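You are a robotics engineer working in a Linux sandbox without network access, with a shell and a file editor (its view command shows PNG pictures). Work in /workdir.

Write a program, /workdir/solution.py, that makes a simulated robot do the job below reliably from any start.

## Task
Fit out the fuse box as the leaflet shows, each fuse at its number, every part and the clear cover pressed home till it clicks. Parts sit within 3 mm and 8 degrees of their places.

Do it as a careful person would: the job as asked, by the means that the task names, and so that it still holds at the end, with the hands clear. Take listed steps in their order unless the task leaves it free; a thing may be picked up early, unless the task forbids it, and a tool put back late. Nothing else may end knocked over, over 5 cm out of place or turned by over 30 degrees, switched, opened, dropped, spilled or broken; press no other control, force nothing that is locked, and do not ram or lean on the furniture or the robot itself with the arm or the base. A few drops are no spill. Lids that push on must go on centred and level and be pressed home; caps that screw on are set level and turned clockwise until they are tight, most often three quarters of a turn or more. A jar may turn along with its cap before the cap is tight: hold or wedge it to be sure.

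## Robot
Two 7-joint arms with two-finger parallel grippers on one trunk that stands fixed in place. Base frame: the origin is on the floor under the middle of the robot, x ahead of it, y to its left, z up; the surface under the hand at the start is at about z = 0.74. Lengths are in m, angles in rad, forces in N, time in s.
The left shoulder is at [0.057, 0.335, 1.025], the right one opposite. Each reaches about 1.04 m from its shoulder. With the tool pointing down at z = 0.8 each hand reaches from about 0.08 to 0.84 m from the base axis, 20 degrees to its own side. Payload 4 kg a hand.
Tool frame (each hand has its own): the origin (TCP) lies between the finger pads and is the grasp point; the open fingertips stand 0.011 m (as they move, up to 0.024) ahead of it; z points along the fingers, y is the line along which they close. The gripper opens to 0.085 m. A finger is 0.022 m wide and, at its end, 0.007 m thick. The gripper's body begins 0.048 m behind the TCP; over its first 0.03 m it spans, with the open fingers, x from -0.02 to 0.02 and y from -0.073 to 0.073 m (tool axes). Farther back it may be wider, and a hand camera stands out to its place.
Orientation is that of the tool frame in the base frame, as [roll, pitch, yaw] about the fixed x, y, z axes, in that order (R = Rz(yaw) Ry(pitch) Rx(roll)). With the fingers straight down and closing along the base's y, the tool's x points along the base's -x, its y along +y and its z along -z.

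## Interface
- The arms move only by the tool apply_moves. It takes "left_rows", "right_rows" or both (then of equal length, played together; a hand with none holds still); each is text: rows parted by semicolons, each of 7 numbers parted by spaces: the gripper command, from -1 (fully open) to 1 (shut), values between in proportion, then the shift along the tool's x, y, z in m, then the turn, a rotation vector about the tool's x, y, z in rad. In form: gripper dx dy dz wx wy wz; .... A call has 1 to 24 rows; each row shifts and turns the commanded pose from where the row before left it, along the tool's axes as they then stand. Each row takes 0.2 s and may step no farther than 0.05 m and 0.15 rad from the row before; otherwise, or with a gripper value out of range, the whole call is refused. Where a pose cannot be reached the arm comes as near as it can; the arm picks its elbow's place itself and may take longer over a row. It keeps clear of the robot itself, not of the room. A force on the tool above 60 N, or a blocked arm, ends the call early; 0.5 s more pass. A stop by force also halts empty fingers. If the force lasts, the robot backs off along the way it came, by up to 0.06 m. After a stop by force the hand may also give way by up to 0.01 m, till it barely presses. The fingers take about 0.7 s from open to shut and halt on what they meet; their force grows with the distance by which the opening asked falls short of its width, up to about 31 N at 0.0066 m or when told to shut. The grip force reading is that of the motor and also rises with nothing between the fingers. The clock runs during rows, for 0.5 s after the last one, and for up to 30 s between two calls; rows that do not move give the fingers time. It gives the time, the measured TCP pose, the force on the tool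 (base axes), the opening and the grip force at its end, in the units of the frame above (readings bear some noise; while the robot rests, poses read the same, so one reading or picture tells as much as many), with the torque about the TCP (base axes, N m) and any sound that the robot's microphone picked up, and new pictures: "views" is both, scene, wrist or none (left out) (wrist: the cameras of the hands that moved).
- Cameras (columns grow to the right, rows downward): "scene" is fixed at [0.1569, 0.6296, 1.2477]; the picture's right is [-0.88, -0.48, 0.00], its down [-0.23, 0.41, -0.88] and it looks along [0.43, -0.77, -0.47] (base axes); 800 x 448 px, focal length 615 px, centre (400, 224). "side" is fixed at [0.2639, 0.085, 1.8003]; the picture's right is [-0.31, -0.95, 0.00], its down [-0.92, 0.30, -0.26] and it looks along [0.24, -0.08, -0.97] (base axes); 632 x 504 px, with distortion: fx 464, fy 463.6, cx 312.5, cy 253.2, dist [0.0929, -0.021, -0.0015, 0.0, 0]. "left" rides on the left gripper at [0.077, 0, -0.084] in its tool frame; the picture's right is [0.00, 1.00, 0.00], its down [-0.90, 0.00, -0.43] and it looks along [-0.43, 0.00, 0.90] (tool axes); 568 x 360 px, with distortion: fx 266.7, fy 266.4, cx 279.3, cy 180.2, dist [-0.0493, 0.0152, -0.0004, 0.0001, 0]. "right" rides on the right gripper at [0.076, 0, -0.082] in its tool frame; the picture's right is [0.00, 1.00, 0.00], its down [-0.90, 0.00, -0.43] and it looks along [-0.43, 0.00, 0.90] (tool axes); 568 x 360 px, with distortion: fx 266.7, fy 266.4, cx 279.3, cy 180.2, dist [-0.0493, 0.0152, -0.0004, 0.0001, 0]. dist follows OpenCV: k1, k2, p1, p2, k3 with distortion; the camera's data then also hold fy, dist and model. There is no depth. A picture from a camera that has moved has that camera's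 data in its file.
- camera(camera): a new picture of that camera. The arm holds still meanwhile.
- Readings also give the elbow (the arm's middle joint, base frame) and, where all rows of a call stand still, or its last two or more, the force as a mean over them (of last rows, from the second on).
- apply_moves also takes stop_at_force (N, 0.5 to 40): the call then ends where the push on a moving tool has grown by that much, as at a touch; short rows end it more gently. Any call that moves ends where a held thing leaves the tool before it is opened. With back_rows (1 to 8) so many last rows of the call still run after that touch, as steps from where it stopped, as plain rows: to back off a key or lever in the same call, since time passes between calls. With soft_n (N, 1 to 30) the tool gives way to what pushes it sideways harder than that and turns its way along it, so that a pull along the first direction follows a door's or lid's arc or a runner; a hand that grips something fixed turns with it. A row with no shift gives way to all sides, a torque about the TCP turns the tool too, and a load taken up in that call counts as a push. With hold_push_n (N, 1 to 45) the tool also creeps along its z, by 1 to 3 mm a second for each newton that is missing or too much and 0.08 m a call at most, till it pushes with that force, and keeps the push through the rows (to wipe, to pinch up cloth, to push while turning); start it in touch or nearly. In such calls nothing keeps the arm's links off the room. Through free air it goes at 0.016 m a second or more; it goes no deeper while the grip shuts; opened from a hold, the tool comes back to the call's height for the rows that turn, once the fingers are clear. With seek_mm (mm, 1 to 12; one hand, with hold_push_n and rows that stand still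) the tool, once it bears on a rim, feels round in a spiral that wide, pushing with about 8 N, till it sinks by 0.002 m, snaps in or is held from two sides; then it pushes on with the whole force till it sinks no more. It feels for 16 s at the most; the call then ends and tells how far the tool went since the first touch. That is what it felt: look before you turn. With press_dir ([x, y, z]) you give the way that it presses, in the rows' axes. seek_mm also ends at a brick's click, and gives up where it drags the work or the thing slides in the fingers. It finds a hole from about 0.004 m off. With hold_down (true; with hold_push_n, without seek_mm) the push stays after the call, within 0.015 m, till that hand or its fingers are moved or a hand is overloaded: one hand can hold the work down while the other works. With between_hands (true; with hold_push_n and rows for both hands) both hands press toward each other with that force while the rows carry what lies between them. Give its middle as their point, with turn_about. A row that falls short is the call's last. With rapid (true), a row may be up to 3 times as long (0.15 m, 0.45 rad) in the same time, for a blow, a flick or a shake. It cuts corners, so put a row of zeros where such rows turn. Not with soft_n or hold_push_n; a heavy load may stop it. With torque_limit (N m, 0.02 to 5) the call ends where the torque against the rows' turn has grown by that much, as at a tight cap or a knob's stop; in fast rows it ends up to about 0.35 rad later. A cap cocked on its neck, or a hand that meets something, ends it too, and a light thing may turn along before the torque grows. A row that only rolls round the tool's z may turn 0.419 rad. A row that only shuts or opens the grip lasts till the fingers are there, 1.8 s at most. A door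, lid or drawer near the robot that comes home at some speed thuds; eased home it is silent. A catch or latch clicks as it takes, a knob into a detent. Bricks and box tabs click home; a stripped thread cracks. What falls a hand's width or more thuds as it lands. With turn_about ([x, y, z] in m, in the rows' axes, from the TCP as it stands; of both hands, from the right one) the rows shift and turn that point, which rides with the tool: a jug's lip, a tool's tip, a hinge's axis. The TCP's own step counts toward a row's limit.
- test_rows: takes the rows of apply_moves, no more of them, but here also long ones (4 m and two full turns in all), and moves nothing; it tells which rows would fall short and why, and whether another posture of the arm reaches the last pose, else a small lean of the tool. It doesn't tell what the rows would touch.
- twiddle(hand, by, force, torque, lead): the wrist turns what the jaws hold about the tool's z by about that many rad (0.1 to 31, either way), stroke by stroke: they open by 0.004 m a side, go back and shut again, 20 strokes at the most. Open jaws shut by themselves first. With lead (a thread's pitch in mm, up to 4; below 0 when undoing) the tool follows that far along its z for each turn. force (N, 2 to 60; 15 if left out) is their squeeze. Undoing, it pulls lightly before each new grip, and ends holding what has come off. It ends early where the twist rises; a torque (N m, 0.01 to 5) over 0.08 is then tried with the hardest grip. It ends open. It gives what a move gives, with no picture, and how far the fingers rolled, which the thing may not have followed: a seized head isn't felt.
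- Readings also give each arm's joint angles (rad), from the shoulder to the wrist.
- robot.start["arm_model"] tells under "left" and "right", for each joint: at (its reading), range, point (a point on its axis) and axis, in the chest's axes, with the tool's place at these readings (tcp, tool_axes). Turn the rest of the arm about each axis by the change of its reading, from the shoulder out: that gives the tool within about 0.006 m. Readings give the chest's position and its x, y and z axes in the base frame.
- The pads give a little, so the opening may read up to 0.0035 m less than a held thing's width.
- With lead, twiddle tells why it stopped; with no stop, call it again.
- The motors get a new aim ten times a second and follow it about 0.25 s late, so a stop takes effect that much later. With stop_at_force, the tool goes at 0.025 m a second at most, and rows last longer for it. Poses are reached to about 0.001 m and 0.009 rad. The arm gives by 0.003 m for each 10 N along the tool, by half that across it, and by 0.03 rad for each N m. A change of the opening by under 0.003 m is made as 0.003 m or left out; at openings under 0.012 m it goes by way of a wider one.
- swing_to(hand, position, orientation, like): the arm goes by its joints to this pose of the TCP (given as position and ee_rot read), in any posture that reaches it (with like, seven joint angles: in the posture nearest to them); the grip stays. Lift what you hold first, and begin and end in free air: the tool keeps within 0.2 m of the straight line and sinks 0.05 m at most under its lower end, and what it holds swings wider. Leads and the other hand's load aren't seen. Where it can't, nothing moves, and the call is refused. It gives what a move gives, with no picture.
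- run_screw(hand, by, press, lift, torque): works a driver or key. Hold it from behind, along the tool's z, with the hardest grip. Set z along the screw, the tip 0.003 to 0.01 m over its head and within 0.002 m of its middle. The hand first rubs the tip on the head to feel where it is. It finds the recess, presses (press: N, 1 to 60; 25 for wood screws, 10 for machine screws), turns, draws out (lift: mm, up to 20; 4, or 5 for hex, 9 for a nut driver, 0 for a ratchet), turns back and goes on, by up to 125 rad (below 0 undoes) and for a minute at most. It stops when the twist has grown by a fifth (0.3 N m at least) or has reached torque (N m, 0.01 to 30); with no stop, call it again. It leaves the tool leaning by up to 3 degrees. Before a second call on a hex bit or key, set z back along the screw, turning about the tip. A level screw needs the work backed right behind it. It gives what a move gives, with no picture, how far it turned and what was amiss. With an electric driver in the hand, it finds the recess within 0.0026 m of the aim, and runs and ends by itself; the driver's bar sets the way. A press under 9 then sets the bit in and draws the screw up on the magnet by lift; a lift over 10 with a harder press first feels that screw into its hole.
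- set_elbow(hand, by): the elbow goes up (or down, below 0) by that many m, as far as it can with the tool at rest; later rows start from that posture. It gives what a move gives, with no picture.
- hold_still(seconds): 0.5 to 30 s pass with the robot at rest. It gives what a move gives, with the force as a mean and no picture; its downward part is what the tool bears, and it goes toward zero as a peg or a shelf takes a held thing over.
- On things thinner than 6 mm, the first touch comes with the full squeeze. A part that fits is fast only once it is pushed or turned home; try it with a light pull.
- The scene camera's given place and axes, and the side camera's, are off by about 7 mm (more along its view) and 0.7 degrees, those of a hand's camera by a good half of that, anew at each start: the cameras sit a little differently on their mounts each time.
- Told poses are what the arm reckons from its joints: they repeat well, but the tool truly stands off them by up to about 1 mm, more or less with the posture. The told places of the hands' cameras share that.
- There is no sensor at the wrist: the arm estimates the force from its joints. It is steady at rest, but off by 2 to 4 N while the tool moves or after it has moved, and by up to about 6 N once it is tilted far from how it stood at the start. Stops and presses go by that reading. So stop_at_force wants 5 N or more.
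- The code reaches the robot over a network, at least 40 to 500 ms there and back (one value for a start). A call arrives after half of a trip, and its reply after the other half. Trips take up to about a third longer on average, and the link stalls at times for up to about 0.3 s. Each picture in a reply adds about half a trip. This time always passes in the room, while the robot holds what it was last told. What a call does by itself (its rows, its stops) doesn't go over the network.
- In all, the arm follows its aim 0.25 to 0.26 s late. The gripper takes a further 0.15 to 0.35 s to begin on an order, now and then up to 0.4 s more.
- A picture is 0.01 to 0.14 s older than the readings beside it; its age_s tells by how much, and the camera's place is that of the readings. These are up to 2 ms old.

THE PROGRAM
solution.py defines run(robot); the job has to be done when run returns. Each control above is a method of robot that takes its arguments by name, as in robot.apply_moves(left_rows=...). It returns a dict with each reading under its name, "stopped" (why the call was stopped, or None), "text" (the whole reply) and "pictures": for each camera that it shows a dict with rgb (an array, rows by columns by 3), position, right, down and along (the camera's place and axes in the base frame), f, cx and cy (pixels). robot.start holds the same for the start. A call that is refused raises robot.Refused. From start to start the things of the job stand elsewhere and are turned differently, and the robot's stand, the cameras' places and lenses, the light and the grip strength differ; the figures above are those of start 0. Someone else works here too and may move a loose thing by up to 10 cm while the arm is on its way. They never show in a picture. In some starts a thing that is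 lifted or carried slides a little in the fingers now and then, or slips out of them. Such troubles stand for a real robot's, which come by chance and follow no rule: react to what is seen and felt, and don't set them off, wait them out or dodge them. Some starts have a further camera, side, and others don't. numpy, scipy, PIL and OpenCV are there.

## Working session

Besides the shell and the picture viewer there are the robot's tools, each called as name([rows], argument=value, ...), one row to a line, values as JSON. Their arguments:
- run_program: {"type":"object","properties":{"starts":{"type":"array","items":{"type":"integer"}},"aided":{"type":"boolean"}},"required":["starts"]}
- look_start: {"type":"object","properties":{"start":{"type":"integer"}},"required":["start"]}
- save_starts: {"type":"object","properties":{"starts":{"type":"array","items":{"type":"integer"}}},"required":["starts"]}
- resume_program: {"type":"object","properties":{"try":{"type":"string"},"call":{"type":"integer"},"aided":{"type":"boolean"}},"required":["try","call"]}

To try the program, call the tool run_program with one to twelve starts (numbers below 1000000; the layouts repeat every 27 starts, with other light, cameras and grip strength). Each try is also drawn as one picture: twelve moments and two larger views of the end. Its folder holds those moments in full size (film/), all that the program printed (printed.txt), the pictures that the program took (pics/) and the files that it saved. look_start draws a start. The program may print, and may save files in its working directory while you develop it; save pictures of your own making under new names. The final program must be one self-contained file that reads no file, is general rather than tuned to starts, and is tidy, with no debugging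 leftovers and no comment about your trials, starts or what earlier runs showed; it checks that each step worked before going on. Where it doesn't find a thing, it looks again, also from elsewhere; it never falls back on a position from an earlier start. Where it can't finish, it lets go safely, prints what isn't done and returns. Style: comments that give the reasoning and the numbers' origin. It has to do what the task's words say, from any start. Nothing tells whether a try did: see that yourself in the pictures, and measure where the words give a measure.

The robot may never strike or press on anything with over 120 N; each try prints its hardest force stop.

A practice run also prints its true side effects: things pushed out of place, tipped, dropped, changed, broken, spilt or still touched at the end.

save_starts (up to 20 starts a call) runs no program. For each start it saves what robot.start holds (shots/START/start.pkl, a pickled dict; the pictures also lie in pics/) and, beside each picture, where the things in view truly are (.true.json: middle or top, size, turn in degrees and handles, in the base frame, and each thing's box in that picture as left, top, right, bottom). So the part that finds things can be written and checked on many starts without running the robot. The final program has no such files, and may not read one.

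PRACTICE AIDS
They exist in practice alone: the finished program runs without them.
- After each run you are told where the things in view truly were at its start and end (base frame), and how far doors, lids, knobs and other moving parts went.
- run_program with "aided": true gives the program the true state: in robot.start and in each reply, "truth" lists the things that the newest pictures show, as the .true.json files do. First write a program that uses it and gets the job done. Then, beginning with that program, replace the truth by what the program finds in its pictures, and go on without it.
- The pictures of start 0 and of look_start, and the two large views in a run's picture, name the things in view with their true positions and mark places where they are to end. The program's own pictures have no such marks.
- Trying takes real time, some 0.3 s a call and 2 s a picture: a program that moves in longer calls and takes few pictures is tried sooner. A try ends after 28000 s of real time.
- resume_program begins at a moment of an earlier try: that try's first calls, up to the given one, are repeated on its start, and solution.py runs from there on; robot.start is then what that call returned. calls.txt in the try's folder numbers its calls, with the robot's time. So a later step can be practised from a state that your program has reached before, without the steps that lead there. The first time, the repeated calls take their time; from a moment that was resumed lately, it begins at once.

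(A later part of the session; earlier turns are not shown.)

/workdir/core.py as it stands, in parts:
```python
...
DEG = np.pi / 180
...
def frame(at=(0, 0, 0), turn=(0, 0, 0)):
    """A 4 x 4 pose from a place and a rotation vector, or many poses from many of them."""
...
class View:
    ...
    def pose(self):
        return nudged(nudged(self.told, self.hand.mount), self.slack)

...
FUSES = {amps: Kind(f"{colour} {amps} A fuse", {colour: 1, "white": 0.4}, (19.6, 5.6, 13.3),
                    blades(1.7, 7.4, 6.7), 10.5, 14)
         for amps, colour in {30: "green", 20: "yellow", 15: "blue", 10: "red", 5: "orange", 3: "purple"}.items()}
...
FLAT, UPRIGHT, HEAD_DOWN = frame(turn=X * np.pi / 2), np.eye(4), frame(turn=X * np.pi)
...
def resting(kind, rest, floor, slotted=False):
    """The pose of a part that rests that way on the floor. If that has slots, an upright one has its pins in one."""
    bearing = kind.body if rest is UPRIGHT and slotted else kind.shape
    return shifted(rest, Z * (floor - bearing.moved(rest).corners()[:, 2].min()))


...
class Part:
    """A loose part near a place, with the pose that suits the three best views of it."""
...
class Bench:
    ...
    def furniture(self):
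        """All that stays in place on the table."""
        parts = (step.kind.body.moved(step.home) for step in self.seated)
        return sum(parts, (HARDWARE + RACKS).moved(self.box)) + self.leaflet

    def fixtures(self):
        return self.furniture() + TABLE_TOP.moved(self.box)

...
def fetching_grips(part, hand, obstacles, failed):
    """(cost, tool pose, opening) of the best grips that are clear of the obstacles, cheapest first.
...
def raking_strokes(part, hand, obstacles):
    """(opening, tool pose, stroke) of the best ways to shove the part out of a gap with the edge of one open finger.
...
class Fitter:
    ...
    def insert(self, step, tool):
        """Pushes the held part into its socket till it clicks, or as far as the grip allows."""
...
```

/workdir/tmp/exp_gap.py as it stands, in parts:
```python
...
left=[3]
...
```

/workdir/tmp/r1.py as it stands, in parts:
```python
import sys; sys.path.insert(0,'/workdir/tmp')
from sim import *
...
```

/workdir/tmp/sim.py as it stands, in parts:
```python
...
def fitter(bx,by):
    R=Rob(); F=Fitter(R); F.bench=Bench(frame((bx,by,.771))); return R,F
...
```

```bash
cd /workdir; sed -n 1590,1800p core.py
```

```text
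        goals = [looking_at(middle, 0.18, yaw * DEG, lean * DEG) for yaw, lean in sides]
        screen = self.bench.fixtures() + self.bench.clutter(*self.bench.rivals(part))
        top = middle[None] + 2 * MM * Z
        goals = [goal for goal in goals if not screen.hides(top, (goal @ CAMERA)[:3, 3])[0]] or goals
        if part.kind is FLASHER and cant(FLASHER, part.pose) < 30 * DEG:
            # Its blades show from that end and from the sides only.
            goals = [goal for goal in goals if (goal @ CAMERA)[:3, 2] @ part.pose[:3, 2] > -0.25]

        def likeness(goal):
            # The first view is to face the pins or the cover's side, each further one to differ from those before.
            sight = (goal @ CAMERA)[:3, 2]
            first = np.cross(part.pose[:3, 1], Z) if part.kind is COVER else part.pose[:3, 2]
            alike = max((sight @ view.pose[:3, 2] for view in views), default=-sight @ first)
            return alike + 0.03 * apart(goal, hand.pose)[1]

        while goals and len(views) < 3:
            views += self.view_from(hand, goals.pop(np.argmin([likeness(goal) for goal in goals])))
        self.bench.settle(part, views)

    # ------------------------------------------------------------ picking up and putting down

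    def approach(self, hand, part, grips):
        """Brings the open hand before the first of the grips that it can reach, and looks at the part
        from there. Gives that grip, as the part now lies."""
        hand.asked = grips[0][1]
        number = self.first_reached(hand, [(tool @ BACK_OFF, tool) for tool, _ in grips])
        if number is None:
            return None
        tool, opening = grips[number]
        self.failed.append(tool)        # till it has worked
        hand.move(tool @ BACK_OFF, opening=opening)
        view, before = hand.look(), part.pose
        self.last_seen[part.kind] = part.middle
        if not part.track(view, self.bench):
            part.doubt()
            raise Setback("it does not lie as was thought")
        tool = part.pose @ inverse(before) @ tool
        self.bench.notice([view], part)        # its neighbours may have been moved
        if hand.shape().gaps(tool, self.bench.clutter(part))[0] < -2 * MM:
            raise Setback("something has come in the way")
        part.doubt()        # from here on the fingers may shift it
        return tool

    def take(self, hand, part):
        """Shuts the fingers on the part, checks that they hold it, notes how it sits in them and lifts it."""
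        kind = part.kind
        give = (6 if kind is COVER else 3.5) * MM       # the pads give, and a cover on its side is 4 mm narrower
        hand.move(opening=0)
        pose, level = (inverse(hand.pose) @ pose for pose in (part.pose, level_pose(part)))
        axis = np.abs(level[1, :3]).argmax()
        squaring = np.cross(level[:3, axis] * np.sign(level[1, axis]), Y)
        # The squeeze turns the part square to the pads, or some of the way: the opening tells how far,
        # and whether a pad has passed over the pins.
        for shape, share in itertools.product((kind.shape, kind.body), (1, 0.75, 0.5, 0.25, 0)):
            turn = frame(pose[:3, 3], squaring * share) @ frame(-pose[:3, 3])
            spans = place(turn @ level, shape.corners())[:, 1]
            if -give < hand.opening - np.ptp(spans) < 2 * MM:
                break
        else:
            hand.move(opening=max(np.ptp(spans), hand.opening) + SIDE_ROOM)
            raise Setback("the fingers did not close on it as planned")
        hand.kind, hand.held = kind, shifted(turn @ pose, -Y * (spans.min() + spans.max()) / 2)
        hand.taken_at = hand.pose
        hand.draw_up(0.045)
        self.bench.loose.remove(part)
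        self.failed.pop()

    def fetch(self, part):
        """Takes the part wherever it lies and lays it ready for the right hand."""
        obstacles, plans = self.bench.clutter(part) + self.bench.furniture(), []
        for hand in self.hands_for(part.middle):
            grips = fetching_grips(part, hand, obstacles, self.failed)
            plans += [(grips[0][0] + 1.5 * len(plans), hand, grips)] if grips else []
        for _, hand, grips in sorted(plans, key=lambda plan: plan[0]):
            tool = self.approach(hand, part, [grip[1:] for grip in grips])
            if tool is not None:
                break
        else:
            part.doubt()
            if self.setbacks and part.crowded:      # at first it may only have been seen amiss
                self.rake(part)
            raise Setback("no hand can get at it")
        over = shifted(tool, Z * 2 * MM)
        hand.move(over @ frame(-Z * min(0.025, part.kind.radius)))
        # Open fingers that straddle a rack meet nothing, and must not sink so far that they shut on it.
        lower, fixtures = frame(np.outer(np.arange(1, 6), -Z * MM)) @ tool, self.bench.fixtures()
        stopped = finger_shape(hand.opening).grown((-2 * MM, -2 * MM, 0)).gaps(lower, fixtures) < 0
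        clear = finger_shape(hand.opening, 0).gaps(lower, self.bench.furniture()) > MM
        if not hand.touch_down(tool, over, farther=np.cumprod(stopped | clear).sum() * MM):
            raise Setback("the fingers met something on the way down")
        self.take(hand, part)
        self.lay_down(self.hand_over(hand) if part.kind is COVER and cant(COVER, part.pose) > 60 * DEG else hand)

    def rake(self, part):
        """Shoves a part that is too hemmed in for any grip toward the open. It has to be found anew after that."""
        for hand in self.hands_for(part.middle):
            for opening, tool, stroke in raking_strokes(part, hand, self.bench.clutter(part) + self.bench.fixtures()):
                hand.asked, over = opening, shifted(tool, Z * 0.045)
                if self.arrive(hand, over, [tool, shifted(tool, stroke)]):
                    hand.move(over, opening=opening)
                    if hand.touch_down(tool, farther=0):
                        hand.move(shifted(tool, stroke), step=2 * MM, stop_at_force=10)
                        self.bench.loose.remove(part)
                        self.last_seen[part.kind] = part.middle + stroke
                    hand.move(shifted(hand.pose, -stroke / 10))
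                    hand.rise(0.045)
                    return

    def hand_over(self, giver):
        """Rights a cover that has fallen over. It is held out with its top toward the other hand, which takes
        it beside the first. Both hands lean by as much. Gives the hand that has it now."""
        taker = self.left if giver is self.right else self.right
        shown = frame((0.42, 0, 0.88), -X * taker.side * np.arccos(np.clip(-giver.held[2, 2], -1, 1)) / 2)
        tools = shown @ frame(turn=np.outer((1, -1), Z * np.pi / 2)) @ inverse(giver.held)
        if self.first_reached(giver, [(tool,) for tool in tools]) is None:
            raise Setback("the arm cannot hold it out")
        pose, taker.asked = giver.pose @ giver.held, COVER.width + 4 * SIDE_ROOM
        tools = [pose @ frame(Y * end) @ seating_grip(COVER) @ turn
                 for end in (0.05, -0.05) for turn in (np.eye(4), HALF_TURN)]
        room = (finger_shape(taker.asked, COVER.width) + HAND_BODY).gaps(
            tools, (finger_shape(giver.opening) + HAND_BODY).moved(giver.pose))
        tools = [tools[k] for k in np.argsort(-room) if room[k] > 5 * MM]
        number = self.first_reached(taker, [(tool @ BACK_OFF, tool) for tool in tools])
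        if number is None:
            raise Setback("the other arm cannot take it over")
        taker.move(tools[number] @ BACK_OFF)
        taker.move(tools[number], step=4 * MM, stop_at_force=8)
        taker.move(opening=0)
        taken = abs(taker.opening - COVER.width) < 6 * MM
        if taken:
            taker.kind, taker.held, taker.taken_at = COVER, inverse(taker.pose) @ pose, taker.pose
            giver.kind = giver.held = None
        free = giver if taken else taker
        free.move(opening=COVER.width + 2 * SIDE_ROOM)
        free.move(free.pose @ BACK_OFF)
        if not taken:
            raise Setback("the other hand did not get hold of it")
        return taker

    def grope(self, kind, near, within):
        """Feels for a part that can't be seen against the box: the fingers shut over one free patch of it
        after another, nearest first. Lays down what they catch, and gives whether there was anything."""
        opening, bench = 0.065, self.bench
        # They shut along the two lanes of the case, and across each socket.
        lanes = frame(grid((-27, 33), np.arange(55, -150, -24), [-8]) * MM)
        sockets = frame(np.array([socket for _, socket, _ in STEPS[:-1]]) * MM, Z * np.pi / 2)
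        patches = bench.box @ np.r_[sockets, lanes]
        distances = np.linalg.norm(patches[:, :2, 3] - near, axis=1)
        for patch in patches[distances.argsort()][:(distances < within).sum()]:
            for lean, hand in itertools.product((0, -20 * DEG, 20 * DEG), self.hands_for(patch[:3, 3])):
                tool = patch @ pointing_down((0, 0, 0), 0, lean) @ frame(-Z * tip_reach(0))
                tool, hand.asked = shifted(tool, Z * (2.5 * MM + PAD_HALF_WIDTH * abs(np.sin(lean)))), opening
                if (finger_shape(opening, 0).gaps(tool, bench.furniture() + bench.clutter())[0] > 1.5 * MM
                        and self.arrive(hand, shifted(tool, Z * 0.045), [tool])):
                    break
            else:
                continue
            hand.move(opening=opening)
            if hand.move(tool, step=4 * MM, stop_at_force=6) or hand.pose[2, 3] < tool[2, 3] + 3 * MM:
                hand.move(opening=0)
                if hand.opening > NO_PART:      # how it is held isn't known, but it reaches little lower than the tips
                    hand.kind, hand.held = kind, inverse(hand.pose) @ patch @ resting(kind, FLAT, -kind.pin_length)
                    hand.taken_at = hand.pose
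                    hand.draw_up(0.045)
                    self.lay_down(hand)
                    return True
            hand.rise(tool[2, 3] + 0.045 - hand.pose[2, 3])
        return False

    def stages(self, kind):
        """(cost, pose) of the free places before the box where the right hand could pick up such a part."""
        hand = self.right
        # The wrist is most at ease where the hand points a little away from the robot, rather than straight left.
        x, y, heading = grid(np.arange(-0.23, -0.1, 0.02), np.arange(-0.24, 0.4, 0.02), (-25, -15, -5, 3)).T
        height = (kind.height if kind is COVER else kind.thickness) / 2
        axes = self.bench.box @ frame(np.c_[x, y, np.full(len(x), height - BOX_HEIGHT)], np.outer(heading * DEG, Z))
        poses = axes @ ready_pose(kind, (0, 0, 0), np.eye(4))
        tools = poses @ seating_grip(kind)
        things = self.bench.clutter() + self.bench.furniture()
        shape = finger_shape(kind.width + 2 * SIDE_ROOM, kind.width) + HAND_BODY
        room = np.minimum(shape.gaps(tools, things, 0.02), kind.shape.gaps(poses, things, 0.045) - 0.025)
        costs = (np.hypot(axes[:, 0, 3] - 0.42, axes[:, 1, 3] - 0.11) * 8 + np.abs(heading + 15) / 20
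                 + (0.02 - room) * 100 + 2 * ~hand.in_reach(tools @ BACK_OFF, 0.015) + RANDOM.uniform(0, 0.3, len(x)))
        usable = (room > 3 * MM) & hand.in_reach(tools, 0.04) & hand.in_reach(tools @ BACK_OFF)
        return [(costs[k], axes[k]) for k in costs.argsort() if usable[k]]

    def lay_down(self, hand):
        """Lays the held part on a free place, and looks how it came to lie."""
        kind, shape, options = hand.kind, hand.shape(), []
        stages, leans = self.stages(kind)[:8], laying_leans(kind, hand.held)
        for (cost, stage), (effort, lean), turn in itertools.product(stages, leans, (0, -90, 90, 180)):
            tool = pointing_down((0, 0, 0), 0, lean)
            pose = tool @ hand.held
            tool = stage @ frame(turn=Z * turn * DEG) @ inverse(frame(pose[:3, 3]) @ level_axes(pose)) @ tool
            bearing = finger_shape(hand.opening) + kind.shape.moved(hand.held)
            low = bearing.moved(tool).corners()[:, 2].min()
            if kind is FLASHER and cant(kind, pose) < 10 * DEG:
                low = min(finger_shape(hand.opening).moved(tool).corners()[:, 2].min(), stage[2, 3] - kind.width / 2)
            tool = shifted(tool, Z * (self.bench.table - low))
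            options.append((cost + effort + 5 * (turn != 0), tool))
        things = self.bench.clutter() + self.bench.furniture()
        tools = [tool for _, tool in sorted(options, key=lambda option: option[0])
                 if hand.in_reach(tool) and shape.gaps(tool, things)[0] > 8 * MM][:24] + [hand.taken_at]
        number = self.first_reached(hand, [(shifted(tool, Z * 0.03), tool) for tool in tools])
        if number is None:
            raise Setback("there is no place to put it down")
        hand.move(shifted(tools[number], Z * 6 * MM))
        hand.touch_down(tools[number])
        self.last_seen[kind] = (hand.pose @ hand.held)[:3, 3]
        hand.let_go(0.055)
        self.bench.notice([hand.look()])
```

```bash
cd /workdir; cat > tmp/r2.py <<'E'
import sys; sys.path.insert(0,'/workdir/tmp')
from sim import *
R,F=fitter(.547,-.018)
for s in F.bench.steps[:8]: s.done=True
for x,y in((.70,.014),(.74,.014),(.77,.014),(.80,.014),(.77,.15),(.80,.15),(.83,.25),(.77,-.15)):
  for name,rest,yaw in(('flat',FLAT,0),('flat',FLAT,90)):
    p=Part.__new__(Part); p.kind=FUSES[15]; p.pose=frame((x,y,0),Z*yaw*DEG)@resting(p.kind,rest,.740); p.rest=None; p.crowded=False
    out=[]
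    for h in F.hands:
        try: g=len(fetching_grips(p,h,F.bench.furniture(),[]))
        except Exception as e: g=repr(e)
        S=raking_strokes(p,h,F.bench.fixtures())
        out.append(f"{h.name} grips {g} rakes {[tuple(np.round(s[2][:2]*1e3).astype(int).tolist()) for s in S[:3]]}")
    print(x,y,name,yaw,out)
E
timeout 200 python tmp/r2.py; grep -n "def in_reach" -A16 core.py; grep -n "crowded" core.py; sed -n '/## 362/,/## 378/p' runs/052_start1616/log.txt | cut -c1-170
```

```text
0.7 0.014 flat 0 ['left grips 14 rakes [(27, 0), (27, 0), (27, 0)]', 'right grips 2 rakes [(27, 0), (27, 0), (0, -27)]']
0.7 0.014 flat 90 ['left grips 16 rakes [(27, 0), (27, 0), (27, 0)]', 'right grips 11 rakes [(27, 0), (27, 0), (27, 0)]']
0.74 0.014 flat 0 ['left grips 10 rakes [(0, -27), (0, -27), (0, 27)]', 'right grips 8 rakes []']
0.74 0.014 flat 90 ['left grips 13 rakes [(0, -27), (0, -27), (0, -27)]', 'right grips 11 rakes [(0, 27), (0, 27)]']
0.77 0.014 flat 0 ['left grips 6 rakes []', 'right grips 4 rakes []']
0.77 0.014 flat 90 ['left grips 11 rakes []', 'right grips 9 rakes []']
0.8 0.014 flat 0 ['left grips 2 rakes []', 'right grips 2 rakes []']
0.8 0.014 flat 90 ['left grips 12 rakes []', 'right grips 10 rakes []']
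0.77 0.15 flat 0 ['left grips 10 rakes [(0, -27), (0, -27), (0, -27)]', 'right grips 2 rakes []']
0.77 0.15 flat 90 ['left grips 16 rakes [(0, 27), (0, -27), (0, -27)]', 'right grips 4 rakes []']
0.8 0.15 flat 0 ['left grips 6 rakes [(0, -27), (0, -27), (0, -27)]', 'right grips 0 rakes []']
0.8 0.15 flat 90 ['left grips 16 rakes [(0, -27), (0, -27)]', 'right grips 4 rakes []']
0.83 0.25 flat 0 ['left grips 4 rakes []', 'right grips 0 rakes []']
0.83 0.25 flat 90 ['left grips 16 rakes []', 'right grips 0 rakes []']
0.77 -0.15 flat 0 ['left grips 2 rakes []', 'right grips 10 rakes [(0, 27), (0, 27), (0, 27)]']
0.77 -0.15 flat 90 ['left grips 3 rakes []', 'right grips 15 rakes [(0, 27), (0, 27), (0, -27)]']
350:    def in_reach(self, poses, margin=0.0):
351-        span = np.linalg.norm(poses[..., :3, 3] - poses[..., :3, 2] * WRIST_TO_TCP - self.shoulder, axis=-1)
352-        return (ARM_REACH[0] + margin < span) & (span < ARM_REACH[1] - margin)
353-
354-    def rows(self, poses):
355-        """The rows that lead from the measured pose through these poses."""
356-        grip = np.clip(1 - 2 * self.asked / FULL_OPENING, -1, 1)
357-        steps = inverse(np.array([self.pose, *poses[:-1]])) @ poses
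358-        return [" ".join(f"{value:.6f}" for value in (grip, *step[:3, 3], *turn_of(step))) for step in steps]
359-
360-    def move(self, *goals, opening=None, step=ROW_SHIFT, **options):
361-        """Goes through the goals in straight lines. Gives False where a touch that was asked for ended it."""
362-        self.asked = self.asked if opening is None else min(opening, FULL_OPENING)
363-        poses = [self.pose]
364-        for goal in goals or [self.pose]:
365-            last = poses[-1]
366-            count = int(max(np.divide(apart(last, goal), (step, ROW_TURN)))) + 1
984:        self.crowded = kind.shape.gaps(self.pose, (RACKS + HARDWARE).moved(bench.box))[0] < 3 * MM
985:        if self.crowded and len(sights) > 1 and careful:
1027:        if self.crowded or sides.min() > -0.04 or sides.max() < 0.04:
1071:        return self.rest is (UPRIGHT if self.kind is COVER else FLAT) and not self.crowded
1669:            if self.setbacks and part.crowded:      # at first it may only have been seen amiss
## 362 t=566 cpu=70 real=732 DROP gap
## 362 t=566 cpu=70 real=732 green 30 A fuse: dropped on purpose
364 570s park/park r 12 [ 434.1 -498.1  986.3] w27.6 F [ 1. -2. -1.]   [-0.3  0.3  0.2  1.7 -0.1  1.1  0.1] el 1.43
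366 574s put_in/locate/survey_view l 11 [593.5  19.9 936.4] w84.9 F [ 0. -1.  0.]   [ 0.5  0.6 -0.2  1.4  0.5  0.8 -1. ] el 1.37
367 put_in/locate/survey_view look 
   new green 30 A fuse [769.7  15.1 742.8] flat head -177 cant 0 q 0.89 cr 0
   grips left 0 [] 0.1s
   grips right 0 [] 0.1s
## 367 t=574 cpu=70 real=739 green 30 A fuse: no hand can get at it
369 578s park/park l 11 [434.5 499.5 987.6] w84.9 F [1. 2. 1.]   [-0.6  0.3 -0.2  1.7  0.1  1.2 -0.1] el 1.43
371 582s put_in/locate/inspect l 13 [737.3  17.  818.4] w84.9 F [ 1.  1. -1.]   [ 0.5  1.  -0.1  1.1  0.4  0.7 -0.8] el 1.25
372 put_in/locate/inspect look 
374 586s put_in/locate/inspect l 7 [723.4  59.8 788.8] w84.9 F [ 2. -1.  3.]   [ 0.   1.  -0.2  1.7  0.8 -0.5 -0.2] el 1.24
375 put_in/locate/inspect look 
377 589s put_in/locate/inspect l 6 [715.4  16.2 801.8] w84.9 F [0. 0. 2.]   [ 1.   1.   0.6  1.5 -0.2  0.1 -0.6] el 1.24
378 put_in/locate/inspect look 
   inspected green 30 A fuse -> green 30 A fuse [770.   14.3 742.8] flat head -179 cant 0 q 0.89 cr 0
   grips left 0 [] 0.1s
   grips right 0 [] 0.1s
## 378 t=589 cpu=72 real=756 green 30 A fuse: no hand can get at it
```

```bash
cd /workdir; ls runs/052_start1616 runs/052_start1616/film | head -50; head -40 runs/052_start1616/log.txt | cut -c1-170; cat tmp/sim.py; grep -n "ARM_REACH\|WRIST_TO_TCP" core.py | head
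```

```text
runs/052_start1616:
calls.txt
film
film.png
log.txt
pics
printed.txt
solution.py
v0009.pkl
v0012.pkl
v0015.pkl
v0018.pkl
v0023.pkl
v0028.pkl
v0031.pkl
v0034.pkl
v0043.pkl
v0046.pkl
v0049.pkl
v0052.pkl
v0056.pkl
v0059.pkl
v0062.pkl
v0066.pkl
v0069.pkl
v0072.pkl
v0075.pkl
v0078.pkl
v0083.pkl
v0086.pkl
v0089.pkl
v0092.pkl
v0095.pkl
v0098.pkl
v0101.pkl
v0104.pkl
v0107.pkl
v0110.pkl
v0114.pkl
v0127.pkl
v0132.pkl
v0157.pkl
v0170.pkl
v0175.pkl
v0203.pkl
v0215.pkl
v0222.pkl
v0238.pkl
v0241.pkl
v0244.pkl
2 4s find_box/park/park l 16 [ 435.   369.6 1015.6] w85.2 F [1. 1. 1.]   [-0.3  0.2 -0.2  1.7  0.   1.2  0.9] el 1.44
3 6s find_box/park/park l 9 [434.2 500.  987.1] w85.2 F [0. 2. 1.]   [-0.4  0.3  0.1  1.7 -0.   1.1  0. ] el 1.43
5 10s find_box/park/park r 16 [ 464.5 -424.6 1001.8] w85.2 F [ 1. -2. -0.]   [-0.6  0.3 -0.5  1.6  0.2  1.2  0.9] el 1.42
6 13s find_box/park/park r 9 [ 434.5 -499.9  985.6] w85.2 F [ 2.  0. -0.]   [-0.6  0.3 -0.2  1.7  0.1  1.1 -0.1] el 1.43
8 16s find_box r 10 [531.1 -51.8 947.4] w85.2 F [ 2. -0.  0.]   [ 0.6  0.4 -0.2  1.8  0.8  0.7 -1.3] el 1.41
9 find_box look 
11 22s find_box r 13 [578.9 -90.9 852.3] w85.2 F [ 0. -0.  0.]   [ 0.1  0.8 -0.3  1.5 -0.1  0.8 -1.8] el 1.33
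12 find_box look 
14 24s find_box r 4 [579.2 -47.  859.7] w85.2 F [ 1. -0. -1.]   [ 0.6  0.9 -0.   1.1  0.2  1.3 -2.2] el 1.29
15 find_box look 
17 28s find_box r 11 [546.4 -56.6 853.1] w85.2 F [ 0. -0. -1.]   [ 0.5  0.6 -0.2  1.8  0.8  0.5 -1.3] el 1.37
18 find_box look 
20 32s find_box r 16 [534.6 -57.3 880.3] w85.2 F [ 2. -1.  0.]   [ 0.4  0.6 -0.4  1.9  1.3  0.6  0.3] el 1.38
21 36s find_box r 17 [523.8 -57.1 879.9] w85.2 F [ 1. -1.  1.]   [ 0.5  0.6 -0.4  2.1  1.7  0.8  2.2] el 1.37
22 40s find_box r 15 [514.5 -56.5 831.3] w85.2 F [-1. -2. -1.]   [1.4 0.8 0.7 2.2 2.5 0.4 2.8] el 1.30
23 find_box look 
25 44s find_box r 16 [540.6 -79.1 880.9] w85.2 F [ 2. -2. -1.]   [ 0.1  0.5 -0.4  2.1  2.6  0.2  1.5] el 1.39
26 48s find_box r 16 [ 567.8 -105.5  879.2] w85.2 F [ 2. -0. -2.]   [-0.   0.7 -0.1  1.8  2.1 -0.7 -0.1] el 1.35
27 50s find_box r 7 [ 578.4 -116.   837.5] w85.2 F [ 0. -2. -1.]   [ 0.   0.9  0.   1.6  2.1 -1.  -0.8] el 1.30
28 find_box look 
30 53s find_box r 5 [579.5 -67.2 859.5] w85.2 F [ 1. -0. -2.]   [ 0.6  0.8  0.4  1.4  2.6 -1.  -1.6] el 1.32
31 find_box look 
33 56s find_box r 11 [581.2 -57.4 859.3] w85.2 F [ 3. -0. -2.]   [ 0.7  0.9  0.4  1.1  2.7 -1.3 -0.2] el 1.28
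34 find_box look 
36 62s find_box/park r 16 [ 486.3 -339.8  941.7] w85.2 F [ 2. -2. -0.]   [ 0.7  0.6  1.2  1.7  2.6 -1.2 -1.7] el 1.37
37 65s find_box/park r 9 [ 433.7 -499.3  987.5] w85.2 F [ 0.  0. -1.]   [ 0.5  0.7  1.5  1.7  2.4 -1.4 -2.4] el 1.35
38 68s find_box/park/untwist r swing_to [ 675.3 -628.4 1063.1] w85.2 F [1. 2. 0.]   [ 0.2  0.5  1.   1.7  1.6 -0.6 -1.6] el 1.38
39 71s find_box/park/untwist r swing_to [ 577.9 -746.4 1070.2] w85.2 F [-0.  1.  1.]   [-0.1  0.4  0.5  1.7  0.8  0.3 -0.8] el 1.41
40 75s find_box/park/untwist r swing_to [ 433.7 -499.5  986.9] w85.2 F [ 3. -2. -0.]   [-0.4  0.3  0.   1.7 -0.   1.1  0. ] el 1.43
42 78s find_box l 12 [579.2 -24.6 850.8] w85.2 F [-1.  2.  2.]   [ 0.5  0.8  0.1  1.3 -0.5  0.9 -1.7] el 1.31
43 find_box look 
45 80s find_box l 4 [581.2 -66.9 859.1] w85.2 F [-2.  2.  0.]   [ 0.8  1.1  0.3  0.6 -0.2  1.5 -2.2] el 1.21
46 find_box look 
48 83s find_box l 11 [549.  -58.4 854.1] w85.2 F [ 1.  1. -0.]   [ 0.9  0.7  0.2  1.5  0.4  0.6 -1.1] el 1.33
49 find_box look 
51 85s find_box l 3 [517.7 -57.7 832.2] w85.2 F [-0.  4. -0.]   [ 1.6  1.   0.9  1.9  0.5  0.1 -1.7] el 1.24
52 find_box look 
54 90s find_box l 16 [574.9  -5.5 839.7] w85.2 F [-1.  2.  0.]   [ 0.4  1.  -0.5  1.1  0.4  1.2  0.6] el 1.27
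55 92s find_box l 7 [581.3  -0.3 837. ] w85.2 F [-1.  1.  2.]   [-0.3  1.2 -1.   1.5  0.2  0.6  1.2] el 1.20
56 find_box look 
import sys; sys.path.insert(0,'/workdir')
from xl import *
import core
M=pickle.load(open('/workdir/runs/036_start0/ik.pkl','rb'))
class Rob:
    """kinematics only"""
    Refused=KeyError
    def __init__(s):
        s.arms={n:Arm(M['model'][n],M['chest']) for n in('left','right')}; s.j={n:Arm.EASY.copy() for n in s.arms}; s.w=dict(left=.085,right=.085)
        s.start=dict(s.rep(),**{'arm_model':M['model'],'chest position':M['chest']}); s.rows=0; s.swings=0
    def rep(s):
        r=dict(text='',stopped=None)
        for n,a in s.arms.items():
            T=a.posed(s.j[n])[0]; r.update({n+'_position':T[:3,3],n+'_ee_rot':Rotation.from_matrix(T[:3,:3]).as_euler('xyz'),n+'_gripper_width':s.w[n],n+'_joint angles':s.j[n]})
        return r
    def test_rows(s,**k): return dict(text='every row is in reach')
    def apply_moves(s,**k):
        for n,a in s.arms.items():
            if n+'_rows' in k:
                T=a.posed(s.j[n])[0]
                for row in k[n+'_rows'].split(';'):
                    v=np.array(row.split(),float); T=T@frame(v[1:4],v[4:]); j=a.after(s.j[n],[T],9); s.rows+=1
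                    if j is not None: s.j[n]=j
        return s.rep()
    def swing_to(s,hand,like,**k): s.j[hand]=np.array(like); s.swings+=1; return s.rep()
def fitter(bx,by):
    R=Rob(); F=Fitter(R); F.bench=Bench(frame((bx,by,.771))); return R,F
def setj(F,R,j,n='right'): R.j[n]=np.array(j,float); getattr(F,n).read(R.rep())
182:WRIST_TO_TCP, ARM_REACH = 0.3095, (0.30, 0.722)      # from the arm model; the reach is shoulder to wrist
351:        span = np.linalg.norm(poses[..., :3, 3] - poses[..., :3, 2] * WRIST_TO_TCP - self.shoulder, axis=-1)
352:        return (ARM_REACH[0] + margin < span) & (span < ARM_REACH[1] - margin)
```

```bash
cd /workdir; cat > tmp/r3.py <<'E'
import sys; sys.path.insert(0,'/workdir/tmp')
from sim import *
R,F=fitter(.547,-.021)
print(F.left.shoulder)
for s in F.bench.steps[:2]: s.done=True
for x,y in((.74,.014),(.77,.014),(.80,.014)):
  for yaw in range(0,360,45):
    p=Part.__new__(Part); p.kind=FUSES[30]; p.pose=frame((x,y,0),Z*yaw*DEG)@resting(p.kind,FLAT,.740); p.rest=None; p.crowded=False
    out=[]
    for h in F.hands:
        g=len(fetching_grips(p,h,F.bench.furniture(),[]))
        out.append(f"{h.name} grips {g}")
    print(x,y,yaw,np.round(p.pose[:2,2],1),out)
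E
timeout 200 python tmp/r3.py; grep -n "chest\|shoulder" core.py | head; grep -E "^(8|7)[0-9] |box|  new" runs/052_start1616/log.txt | grep -v find_box | head -40 | cut -c1-140
```

```text
[0.06 0.34 1.02]
0.74 0.014 0 [ 0. -1.] ['left grips 10', 'right grips 8']
0.74 0.014 45 [ 0.7 -0.7] ['left grips 16', 'right grips 6']
0.74 0.014 90 [ 1. -0.] ['left grips 13', 'right grips 11']
0.74 0.014 135 [0.7 0.7] ['left grips 6', 'right grips 14']
0.74 0.014 180 [0. 1.] ['left grips 10', 'right grips 8']
0.74 0.014 225 [-0.7  0.7] ['left grips 16', 'right grips 6']
0.74 0.014 270 [-1.  0.] ['left grips 13', 'right grips 11']
0.74 0.014 315 [-0.7 -0.7] ['left grips 6', 'right grips 14']
0.77 0.014 0 [ 0. -1.] ['left grips 6', 'right grips 4']
0.77 0.014 45 [ 0.7 -0.7] ['left grips 14', 'right grips 4']
0.77 0.014 90 [ 1. -0.] ['left grips 11', 'right grips 9']
0.77 0.014 135 [0.7 0.7] ['left grips 6', 'right grips 14']
0.77 0.014 180 [0. 1.] ['left grips 6', 'right grips 4']
0.77 0.014 225 [-0.7  0.7] ['left grips 14', 'right grips 4']
0.77 0.014 270 [-1.  0.] ['left grips 11', 'right grips 9']
0.77 0.014 315 [-0.7 -0.7] ['left grips 6', 'right grips 14']
0.8 0.014 0 [ 0. -1.] ['left grips 2', 'right grips 2']
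0.8 0.014 45 [ 0.7 -0.7] ['left grips 12', 'right grips 2']
0.8 0.014 90 [ 1. -0.] ['left grips 12', 'right grips 10']
0.8 0.014 135 [0.7 0.7] ['left grips 2', 'right grips 12']
0.8 0.014 180 [0. 1.] ['left grips 4', 'right grips 2']
0.8 0.014 225 [-0.7  0.7] ['left grips 12', 'right grips 2']
0.8 0.014 270 [-1.  0.] ['left grips 12', 'right grips 10']
0.8 0.014 315 [-0.7 -0.7] ['left grips 2', 'right grips 12']
182:WRIST_TO_TCP, ARM_REACH = 0.3095, (0.30, 0.722)      # from the arm model; the reach is shoulder to wrist
187:# Pressing down, the arm gives by 0.6 mm for each newton, and also yields away from its shoulder by
188:# 0.27 of that. A push that is steered as much toward the shoulder puts no side load on the part.
257:    def __init__(self, model, chest):
258:        self.readings, self.points = np.array(model["at"]), np.add(model["point"], chest)
260:        self.tool = frame(np.add(model["tcp"], chest), turn_of(np.transpose(model["tool_axes"])))
268:        shoulder, elbow, wrist = points[1::2]
269:        sag = np.arccos(np.clip(np.dot(*unit(np.cross(wrist - shoulder, [elbow - shoulder, Z]))), -1, 1))
313:        self.shoulder = np.array([0.057, 0.335 * self.side, 1.025])
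314:        self.arm = Arm(robot.start["arm_model"][name], robot.start["chest position"])
71 109s survey/survey_view l 6 [727.9 359.5 936.4] w85.2 F [-1. -0.  1.]   [-0.2  0.7 -0.2  1.3  0.2  0.8 -0.1] el 1.35
72 survey/survey_view look 
74 111s survey/survey_view l 4 [559.3 361.1 934.2] w85.2 F [-0.  2.  1.]   [-0.3  0.4 -0.2  1.9  0.1  0.5 -0. ] el 1.42
75 survey/survey_view look 
77 114s survey/survey_view l 11 [400.3 392.3 934.3] w85.2 F [1. 2. 1.]   [-1.2  0.6 -1.   1.9  0.1  1.   1.8] el 1.38
78 survey/survey_view look 
80 118s survey/survey_view/park l 15 [434.9 500.8 988.3] w85.2 F [-1.  2. -0.]   [-0.7  0.3 -0.4  1.7  0.1  1.2 -0.1] el 1.42
82 122s survey/survey_view r 14 [401.4  87.7 933.4] w85.2 F [ 3. -0. -2.]   [ 0.3  0.6 -0.7  1.7  0.   0.6  0.8] el 1.38
83 survey/survey_view look 
85 125s survey/survey_view r 5 [ 399.5 -131.   932.5] w85.2 F [ 1. -3. -3.]   [-0.5  0.4 -0.9  2.  -0.1  0.7  1.3] el 1.41
86 survey/survey_view look 
88 127s survey/survey_view r 5 [ 399.8 -361.2  933.4] w85.2 F [ 2. -2. -2.]   [-1.1  0.5 -0.9  1.9 -0.   1.   1.8] el 1.39
89 survey/survey_view look 
   new cover [693.2 119.6 753.5] up head 98 cant 0 q 0.91 cr 1
   new igniter [ 710.1 -303.9  752.2] flat head -15 cant 0 q 0.91 cr 0
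   new white relay [ 731.4 -196.4  747.6] flat head -7 cant 0 q 0.94 cr 0
   new flasher [ 576.1 -508.7  754.3] flat head -68 cant 5 q 0.86 cr 0 roll -7
   new white relay [ 762.9 -396.6  747.8] flat head 2 cant 0 q 0.91 cr 0
   new black relay [ 371.7 -237.2  747.7] flat head -177 cant 0 q 0.82 cr 0
   new black relay [ 444.2 -120.1  747.6] flat head -157 cant 0 q 0.87 cr 0
   new green 30 A fuse [704.5 204.9 742.8] flat head -5 cant 0 q 0.91 cr 0
   new purple 3 A fuse [744.7 172.8 742.8] flat head 8 cant 0 q 0.93 cr 0
   new blue 15 A fuse [606.9 358.6 742.8] flat head 162 cant 0 q 0.87 cr 0
   new red 10 A fuse [718.1  58.6 742.8] flat head -145 cant 0 q 0.88 cr 0
   new orange 5 A fuse [618.1 407.8 742.8] flat head 127 cant 0 q 0.86 cr 0
   new diode [ 670.  -217.1  745.5] flat head 161 cant 0 q 0.74 cr 1
   new yellow 20 A fuse [543.4 186.8 760.6] up head 63 cant 90 q 0.88 cr 1
   new red 10 A fuse [482.6 240.4 742.8] flat head -76 cant 0 q 0.84 cr 0
   new blue 15 A fuse [405.5  97.4 742.8] flat head 140 cant 0 q 0.89 cr 0
   new black relay [417.5 182.  747.5] flat head -16 cant 0 q 0.89 cr 0
   new white relay [417.4 181.6 747.5] flat head -15 cant 0 q 0.94 cr 0
   new green 30 A fuse [397.9 182.7 742.8] flat head -12 cant 0 q 0.91 cr 0
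   new green 30 A fuse [620.6  16.1 765.8] flat head -179 cant 0 q 0.92 cr 1
   new green 30 A fuse [677.3   3.9 749.8] edge head -54 cant 90 q 0.92 cr 0
   new green 30 A fuse [417.8 182.8 749.8] edge head -12 cant 90 q 0.63 cr 0
   new green 30 A fuse [313.7 164.3 749.8] edge head 114 cant 90 q 0.75 cr 0
   new green 30 A fuse [416.9 184.2 742.8] flat head -20 cant 0 q 0.96 cr 0
   new green 30 A fuse [769.7  15.1 742.8] flat head -177 cant 0 q 0.89 cr 0
```

View /workdir/runs/052_start1616/film.png

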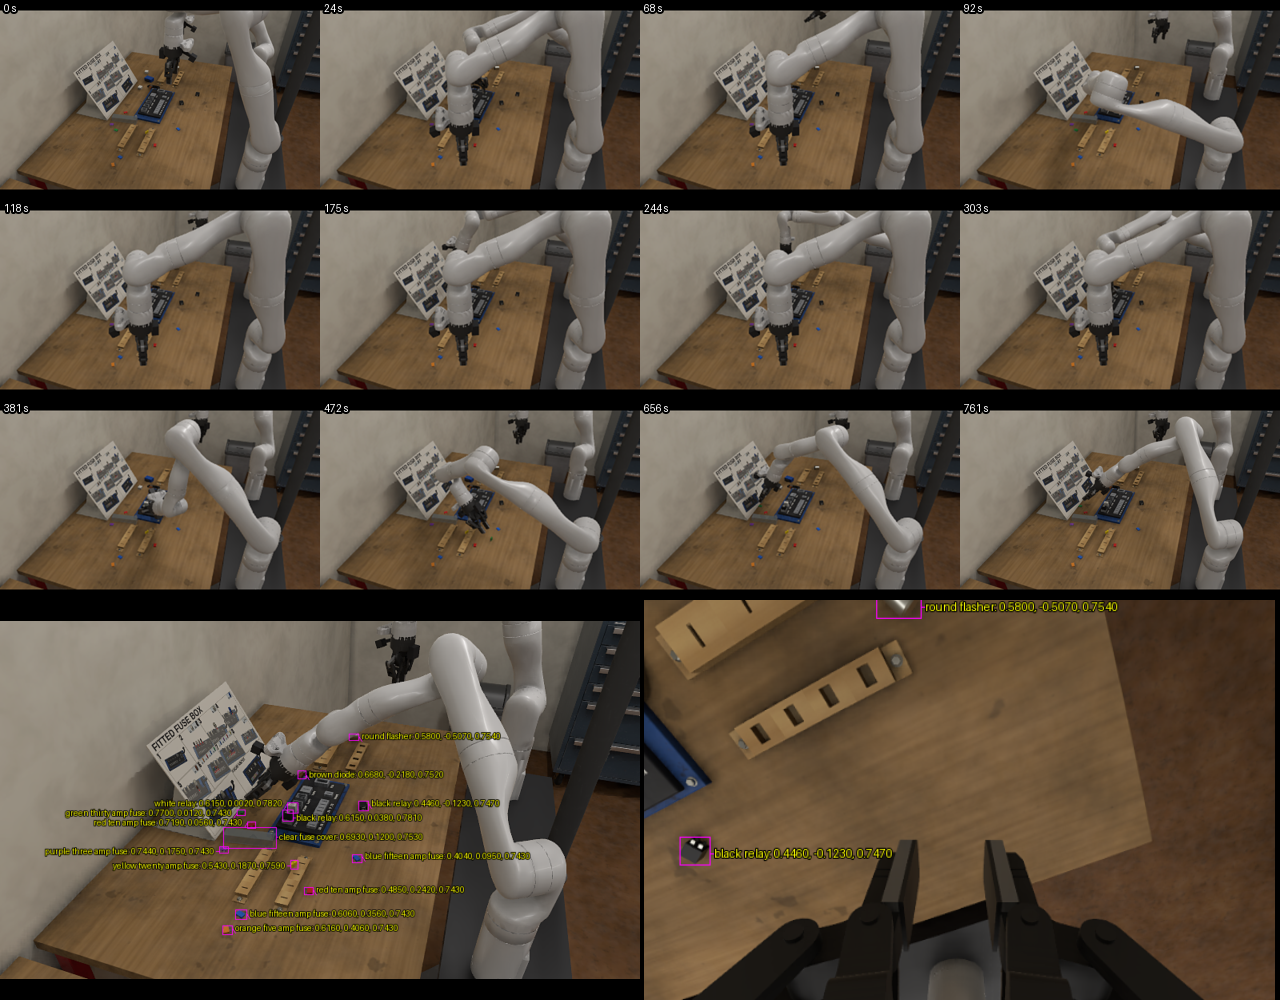

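```bash
cd /workdir; grep -n -i "leaflet" core.py | cut -c1-200; grep -n "def furniture" -A14 core.py; grep -n "def clutter" -A10 core.py; grep -n "def fixtures" -A8 core.py; sed -n 55,70p runs/052_start1616/log.txt | cut -c1-200
```

```text
1:"""Fits out the fuse box: relays, flasher, igniter, diode, fuses and cover, in the leaflet's order.
1119:LEAFLET_WIDTH, LEAFLET_HEIGHT, LEAFLET_LEAN = 0.424, 0.30, 25 * DEG
1120:# The leaflet's steps in order: what goes in, the middle of its socket's top, and how far above
1129:    """A step of the leaflet: what goes in, and the pose at which that is home."""
1139:    """All that is known of the table: the box with what is in it, the leaflet and the loose parts."""
1143:        self.leaflet, self.loose = Shape(), []
1163:        return sum(parts, (HARDWARE + RACKS).moved(self.box)) + self.leaflet
1180:        return sum(shapes, view.fingers + self.leaflet).grown(1.2 * MM)
1182:    def find_leaflet(self, views):
1200:        # Of the points on that line, those of the leaflet are the most that its width can span.
1202:        ends = np.searchsorted(along, along + LEAFLET_WIDTH + 4 * MM)
1206:        half = max(LEAFLET_WIDTH - (b - a) / 2, LEAFLET_WIDTH / 2) + 3 * MM
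1208:        face = foot @ frame(turn=Y * LEAFLET_LEAN) @ frame((0.11, 0, LEAFLET_HEIGHT / 2))
1209:        self.leaflet = Shape(face, (0.11, half, LEAFLET_HEIGHT / 2))
1542:        """Finds the leaflet and the loose parts."""
1548:        if not self.bench.find_leaflet(views):
1551:            self.bench.find_leaflet(views)
1160:    def furniture(self):
1161-        """All that stays in place on the table."""
1162-        parts = (step.kind.body.moved(step.home) for step in self.seated)
1163-        return sum(parts, (HARDWARE + RACKS).moved(self.box)) + self.leaflet
1164-
1165-    def fixtures(self):
1166-        return self.furniture() + TABLE_TOP.moved(self.box)
1167-
1168-    def clutter(self, *but):
1169-        return sum((part.shape() for part in self.loose if part not in but), Shape())
1170-
1171-    def rivals(self, part):
1172-        """The guesses that claim this one's place, itself included."""
1173-        return [other for other in self.loose if other is part or part.overlaps(other)]
1174-
1168:    def clutter(self, *but):
1169-        return sum((part.shape() for part in self.loose if part not in but), Shape())
1170-
1171-    def rivals(self, part):
1172-        """The guesses that claim this one's place, itself included."""
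1173-        return [other for other in self.loose if other is part or part.overlaps(other)]
1174-
1175-    def lookalikes(self, view, colour):
1176-        """The known things that may show this colour."""
1177-        known = [(shape.moved(self.box), colours) for shape, colours in BOX_LOOKS]
1178-        known += [(step.kind.body.moved(step.home), step.kind.colours | NEUTRAL) for step in self.seated]
1165:    def fixtures(self):
1166-        return self.furniture() + TABLE_TOP.moved(self.box)
1167-
1168-    def clutter(self, *but):
1169-        return sum((part.shape() for part in self.loose if part not in but), Shape())
1170-
1171-    def rivals(self, part):
1172-        """The guesses that claim this one's place, itself included."""
1173-        return [other for other in self.loose if other is part or part.overlaps(other)]
78 survey/survey_view look 
80 118s survey/survey_view/park l 15 [434.9 500.8 988.3] w85.2 F [-1.  2. -0.]   [-0.7  0.3 -0.4  1.7  0.1  1.2 -0.1] el 1.42
82 122s survey/survey_view r 14 [401.4  87.7 933.4] w85.2 F [ 3. -0. -2.]   [ 0.3  0.6 -0.7  1.7  0.   0.6  0.8] el 1.38
83 survey/survey_view look 
85 125s survey/survey_view r 5 [ 399.5 -131.   932.5] w85.2 F [ 1. -3. -3.]   [-0.5  0.4 -0.9  2.  -0.1  0.7  1.3] el 1.41
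86 survey/survey_view look 
88 127s survey/survey_view r 5 [ 399.8 -361.2  933.4] w85.2 F [ 2. -2. -2.]   [-1.1  0.5 -0.9  1.9 -0.   1.   1.8] el 1.39
89 survey/survey_view look 
91 129s survey/survey_view r 5 [ 401.2 -591.8  932.2] w85.2 F [ 0. -0. -3.]   [-1.3  0.8 -0.8  1.4  0.2  1.4  2.1] el 1.33
92 survey/survey_view look 
94 133s survey/survey_view r 11 [ 557.2 -560.1  933.7] w85.2 F [-0.  0. -0.]   [-0.8  0.5 -0.3  1.7 -0.1  0.6  0.6] el 1.40
95 survey/survey_view look 
97 136s survey/survey_view r 4 [ 729.2 -561.7  934.6] w85.2 F [ 3. -2. -1.]   [-0.5  0.8 -0.2  1.1  0.   0.9  0.4] el 1.32
98 survey/survey_view look 
100 138s survey/survey_view r 5 [ 728.9 -328.8  933.7] w85.2 F [ 1.  1. -0.]   [-0.   0.7 -0.1  1.3  0.1  0.8 -0.1] el 1.35
101 survey/survey_view look 
```

```bash
cd /workdir; sed -n 1182,1212p core.py; sed -n 1540,1560p core.py; cat xl.py | head -40; ls runs/052_start1616/pics | tail -8; grep -v "^[0-9]" runs/052_start1616/log.txt | head -8 | cut -c1-200
```

```text
    def find_leaflet(self, views):
        """Finds its lower edge: the longest straight line behind the box where wood gives way to paper."""
        xs, ys = np.arange(self.box[0, 3] + 0.125, 1.05, 2 * MM), np.arange(-0.7, 0.7, 4 * MM)
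        points = []
        for view in views:
            wood, paper = (view.plan(view.shows(names), frame(Z * TABLE), xs, ys) > 0.5
                           for names in (dict(wood=1), dict(white=1, grey=1)))
            rows, columns = np.nonzero(wood[:-4] & paper[2:-2] & paper[4:])
            edge = np.c_[xs[rows + 1], ys[columns], np.full(len(rows), TABLE)]
            points.append(edge[view.sees(edge)])
        points, lines = np.concatenate(points), []
        for yaw in np.arange(-30, 30, 0.5) * DEG:
            local = place(frame(turn=-Z * yaw), points)
            counts, bounds = np.histogram(local[:, 0], np.arange(0.3, 1.4, 4 * MM))
            lines.append((counts.max(), yaw, local[np.abs(local[:, 0] - bounds[counts.argmax()] - 2 * MM) < 4 * MM]))
        count, yaw, line = max(lines, key=lambda entry: entry[0])
        if count < 50:
            return False
        # Of the points on that line, those of the leaflet are the most that its width can span.
        along = np.sort(line[:, 1])
        ends = np.searchsorted(along, along + LEAFLET_WIDTH + 4 * MM)
        first = (ends - np.arange(len(along))).argmax()
        a, b = along[first], along[ends[first] - 1]
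        foot = frame(turn=Z * yaw) @ frame((np.median(line[:, 0]), (a + b) / 2, TABLE))
        half = max(LEAFLET_WIDTH - (b - a) / 2, LEAFLET_WIDTH / 2) + 3 * MM
        # It stands like a tent, so all that is behind its face counts as solid.
        face = foot @ frame(turn=Y * LEAFLET_LEAN) @ frame((0.11, 0, LEAFLET_HEIGHT / 2))
        self.leaflet = Shape(face, (0.11, half, LEAFLET_HEIGHT / 2))
        return True

    def blobs(self, view, wanted):

    def survey(self):
        """Finds the leaflet and the loose parts."""
        views = []
        for spot in ((0.58, 0.12), (0.75, 0.12), (0.75, 0.36), (0.58, 0.36), (0.4, 0.36),       # a round of the table
                     (0.4, 0.12), (0.4, -0.1), (0.4, -0.33), (0.4, -0.56), (0.58, -0.56),
                     (0.75, -0.56), (0.75, -0.33), (0.58, -0.33), (0.58, -0.1), (0.75, -0.1)):
            views += self.survey_view(spot)
        if not self.bench.find_leaflet(views):
            for spot in grid([0.78], (-0.25, 0, 0.25)):
                views += self.survey_view(spot, again=True)
            self.bench.find_leaflet(views)
        self.bench.loose = []
        self.bench.notice(views)

    def locate(self, kind):
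        """A loose part of this kind whose pose can be relied on. If none is known, the whole table is
        searched twice, from different sides and beginning where one was last seen."""
        spots = grid((0.36, 0.48, 0.6, 0.74), np.arange(-0.6, 0.5, 0.2))
        last = self.last_seen.get(kind, self.right.rest[:3, 3])[:2]
        spots = [last, *spots[np.linalg.norm(spots - last, axis=1).argsort()]]
# experiment helpers on top of core
from core import *
KINDS=[*FUSES.values(), BLACK_RELAY, WHITE_RELAY, FLASHER, IGNITER, DIODE, COVER]
import pickle,time,os,glob,json
np.set_printoptions(suppress=True,precision=2,linewidth=170)
def shot(h,tag):
    pic=h.robot.camera(camera=h.name)['pictures'][h.name]
    pickle.dump(dict(pic=pic,p=h.pose[:3,3],R=h.pose[:3,:3],w=h.opening,hand=h.name),open(tag+'.pkl','wb'))
    return View(pic,h)
class H:
    def __init__(s,name='right',mount=None): s.name=name; s.bias=np.zeros(3); s.mount=np.zeros(6) if mount is None else np.array(mount,float)
def mk(f,hs):
    d=pickle.load(open(f,'rb')); h=hs[d['hand']] if isinstance(hs,dict) else hs
    h.pose=np.eye(4); h.pose[:3,:3]=d['R']; h.pose[:3,3]=d['p']; h.opening=d['w']; v=View(d['pic'],h); v.file=f; return v
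def truth(s):
    T={}
    for f in glob.glob(f'/workdir/shots/{s}/pics/*.true.json'):
        for t in json.load(open(f))['things']: T[(t['name'],tuple(t['centre']))]=t
    return list(T.values())
def start_no(): return int(os.getcwd().split('start')[-1])
def save(name,rgb,sc=1,gam=1):
    im=(255*(np.clip(rgb,0,255)/255)**gam).astype(np.uint8)
    if sc!=1: im=cv2.resize(im,None,fx=sc,fy=sc,interpolation=cv2.INTER_CUBIC if sc>1 else cv2.INTER_AREA)
    cv2.imwrite(name,im[...,::-1])
def tile(ims,cols):
    h=max(i.shape[0] for i in ims); w=max(i.shape[1] for i in ims)
    ims=[cv2.copyMakeBorder(i,0,h-i.shape[0],0,w-i.shape[1],0) for i in ims]
    while len(ims)%cols: ims.append(np.zeros_like(ims[0]))
    return np.vstack([np.hstack(ims[i:i+cols]) for i in range(0,len(ims),cols)])
def rundir(s): return glob.glob(f'/workdir/runs/02[45]_start{s}')[0]
def hands(s):
    C=pickle.load(open('/workdir/tmp/cal.pkl','rb')); hs={}
    for n in('left','right'):
        m,b=C.get((s,n),(None,C[s,'right' if (s,'right') in C else 'left'][1])); hs[n]=H(n,m); hs[n].box=b
    return hs
def views(s,pat='*'):
    hs=hands(s); return [mk(f,hs) for f in sorted(glob.glob(f'{rundir(s)}/{pat}.pkl'))]
SS=[1,2,6,7,9,11,14,15,20,23,26]
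def draw(im,v,shape,col=(0,255,0),sc=1,off=(0,0)):
    C=shape.corners().reshape(-1,8,3)
528_left.json
528_left.png
534_left.json
534_left.png
537_left.json
537_left.png
540_left.json
540_left.png
   new cover [693.2 119.6 753.5] up head 98 cant 0 q 0.91 cr 1
   new igniter [ 710.1 -303.9  752.2] flat head -15 cant 0 q 0.91 cr 0
   new white relay [ 731.4 -196.4  747.6] flat head -7 cant 0 q 0.94 cr 0
   new flasher [ 576.1 -508.7  754.3] flat head -68 cant 5 q 0.86 cr 0 roll -7
   new white relay [ 762.9 -396.6  747.8] flat head 2 cant 0 q 0.91 cr 0
   new black relay [ 371.7 -237.2  747.7] flat head -177 cant 0 q 0.82 cr 0
   new black relay [ 444.2 -120.1  747.6] flat head -157 cant 0 q 0.87 cr 0
   new green 30 A fuse [704.5 204.9 742.8] flat head -5 cant 0 q 0.91 cr 0
```

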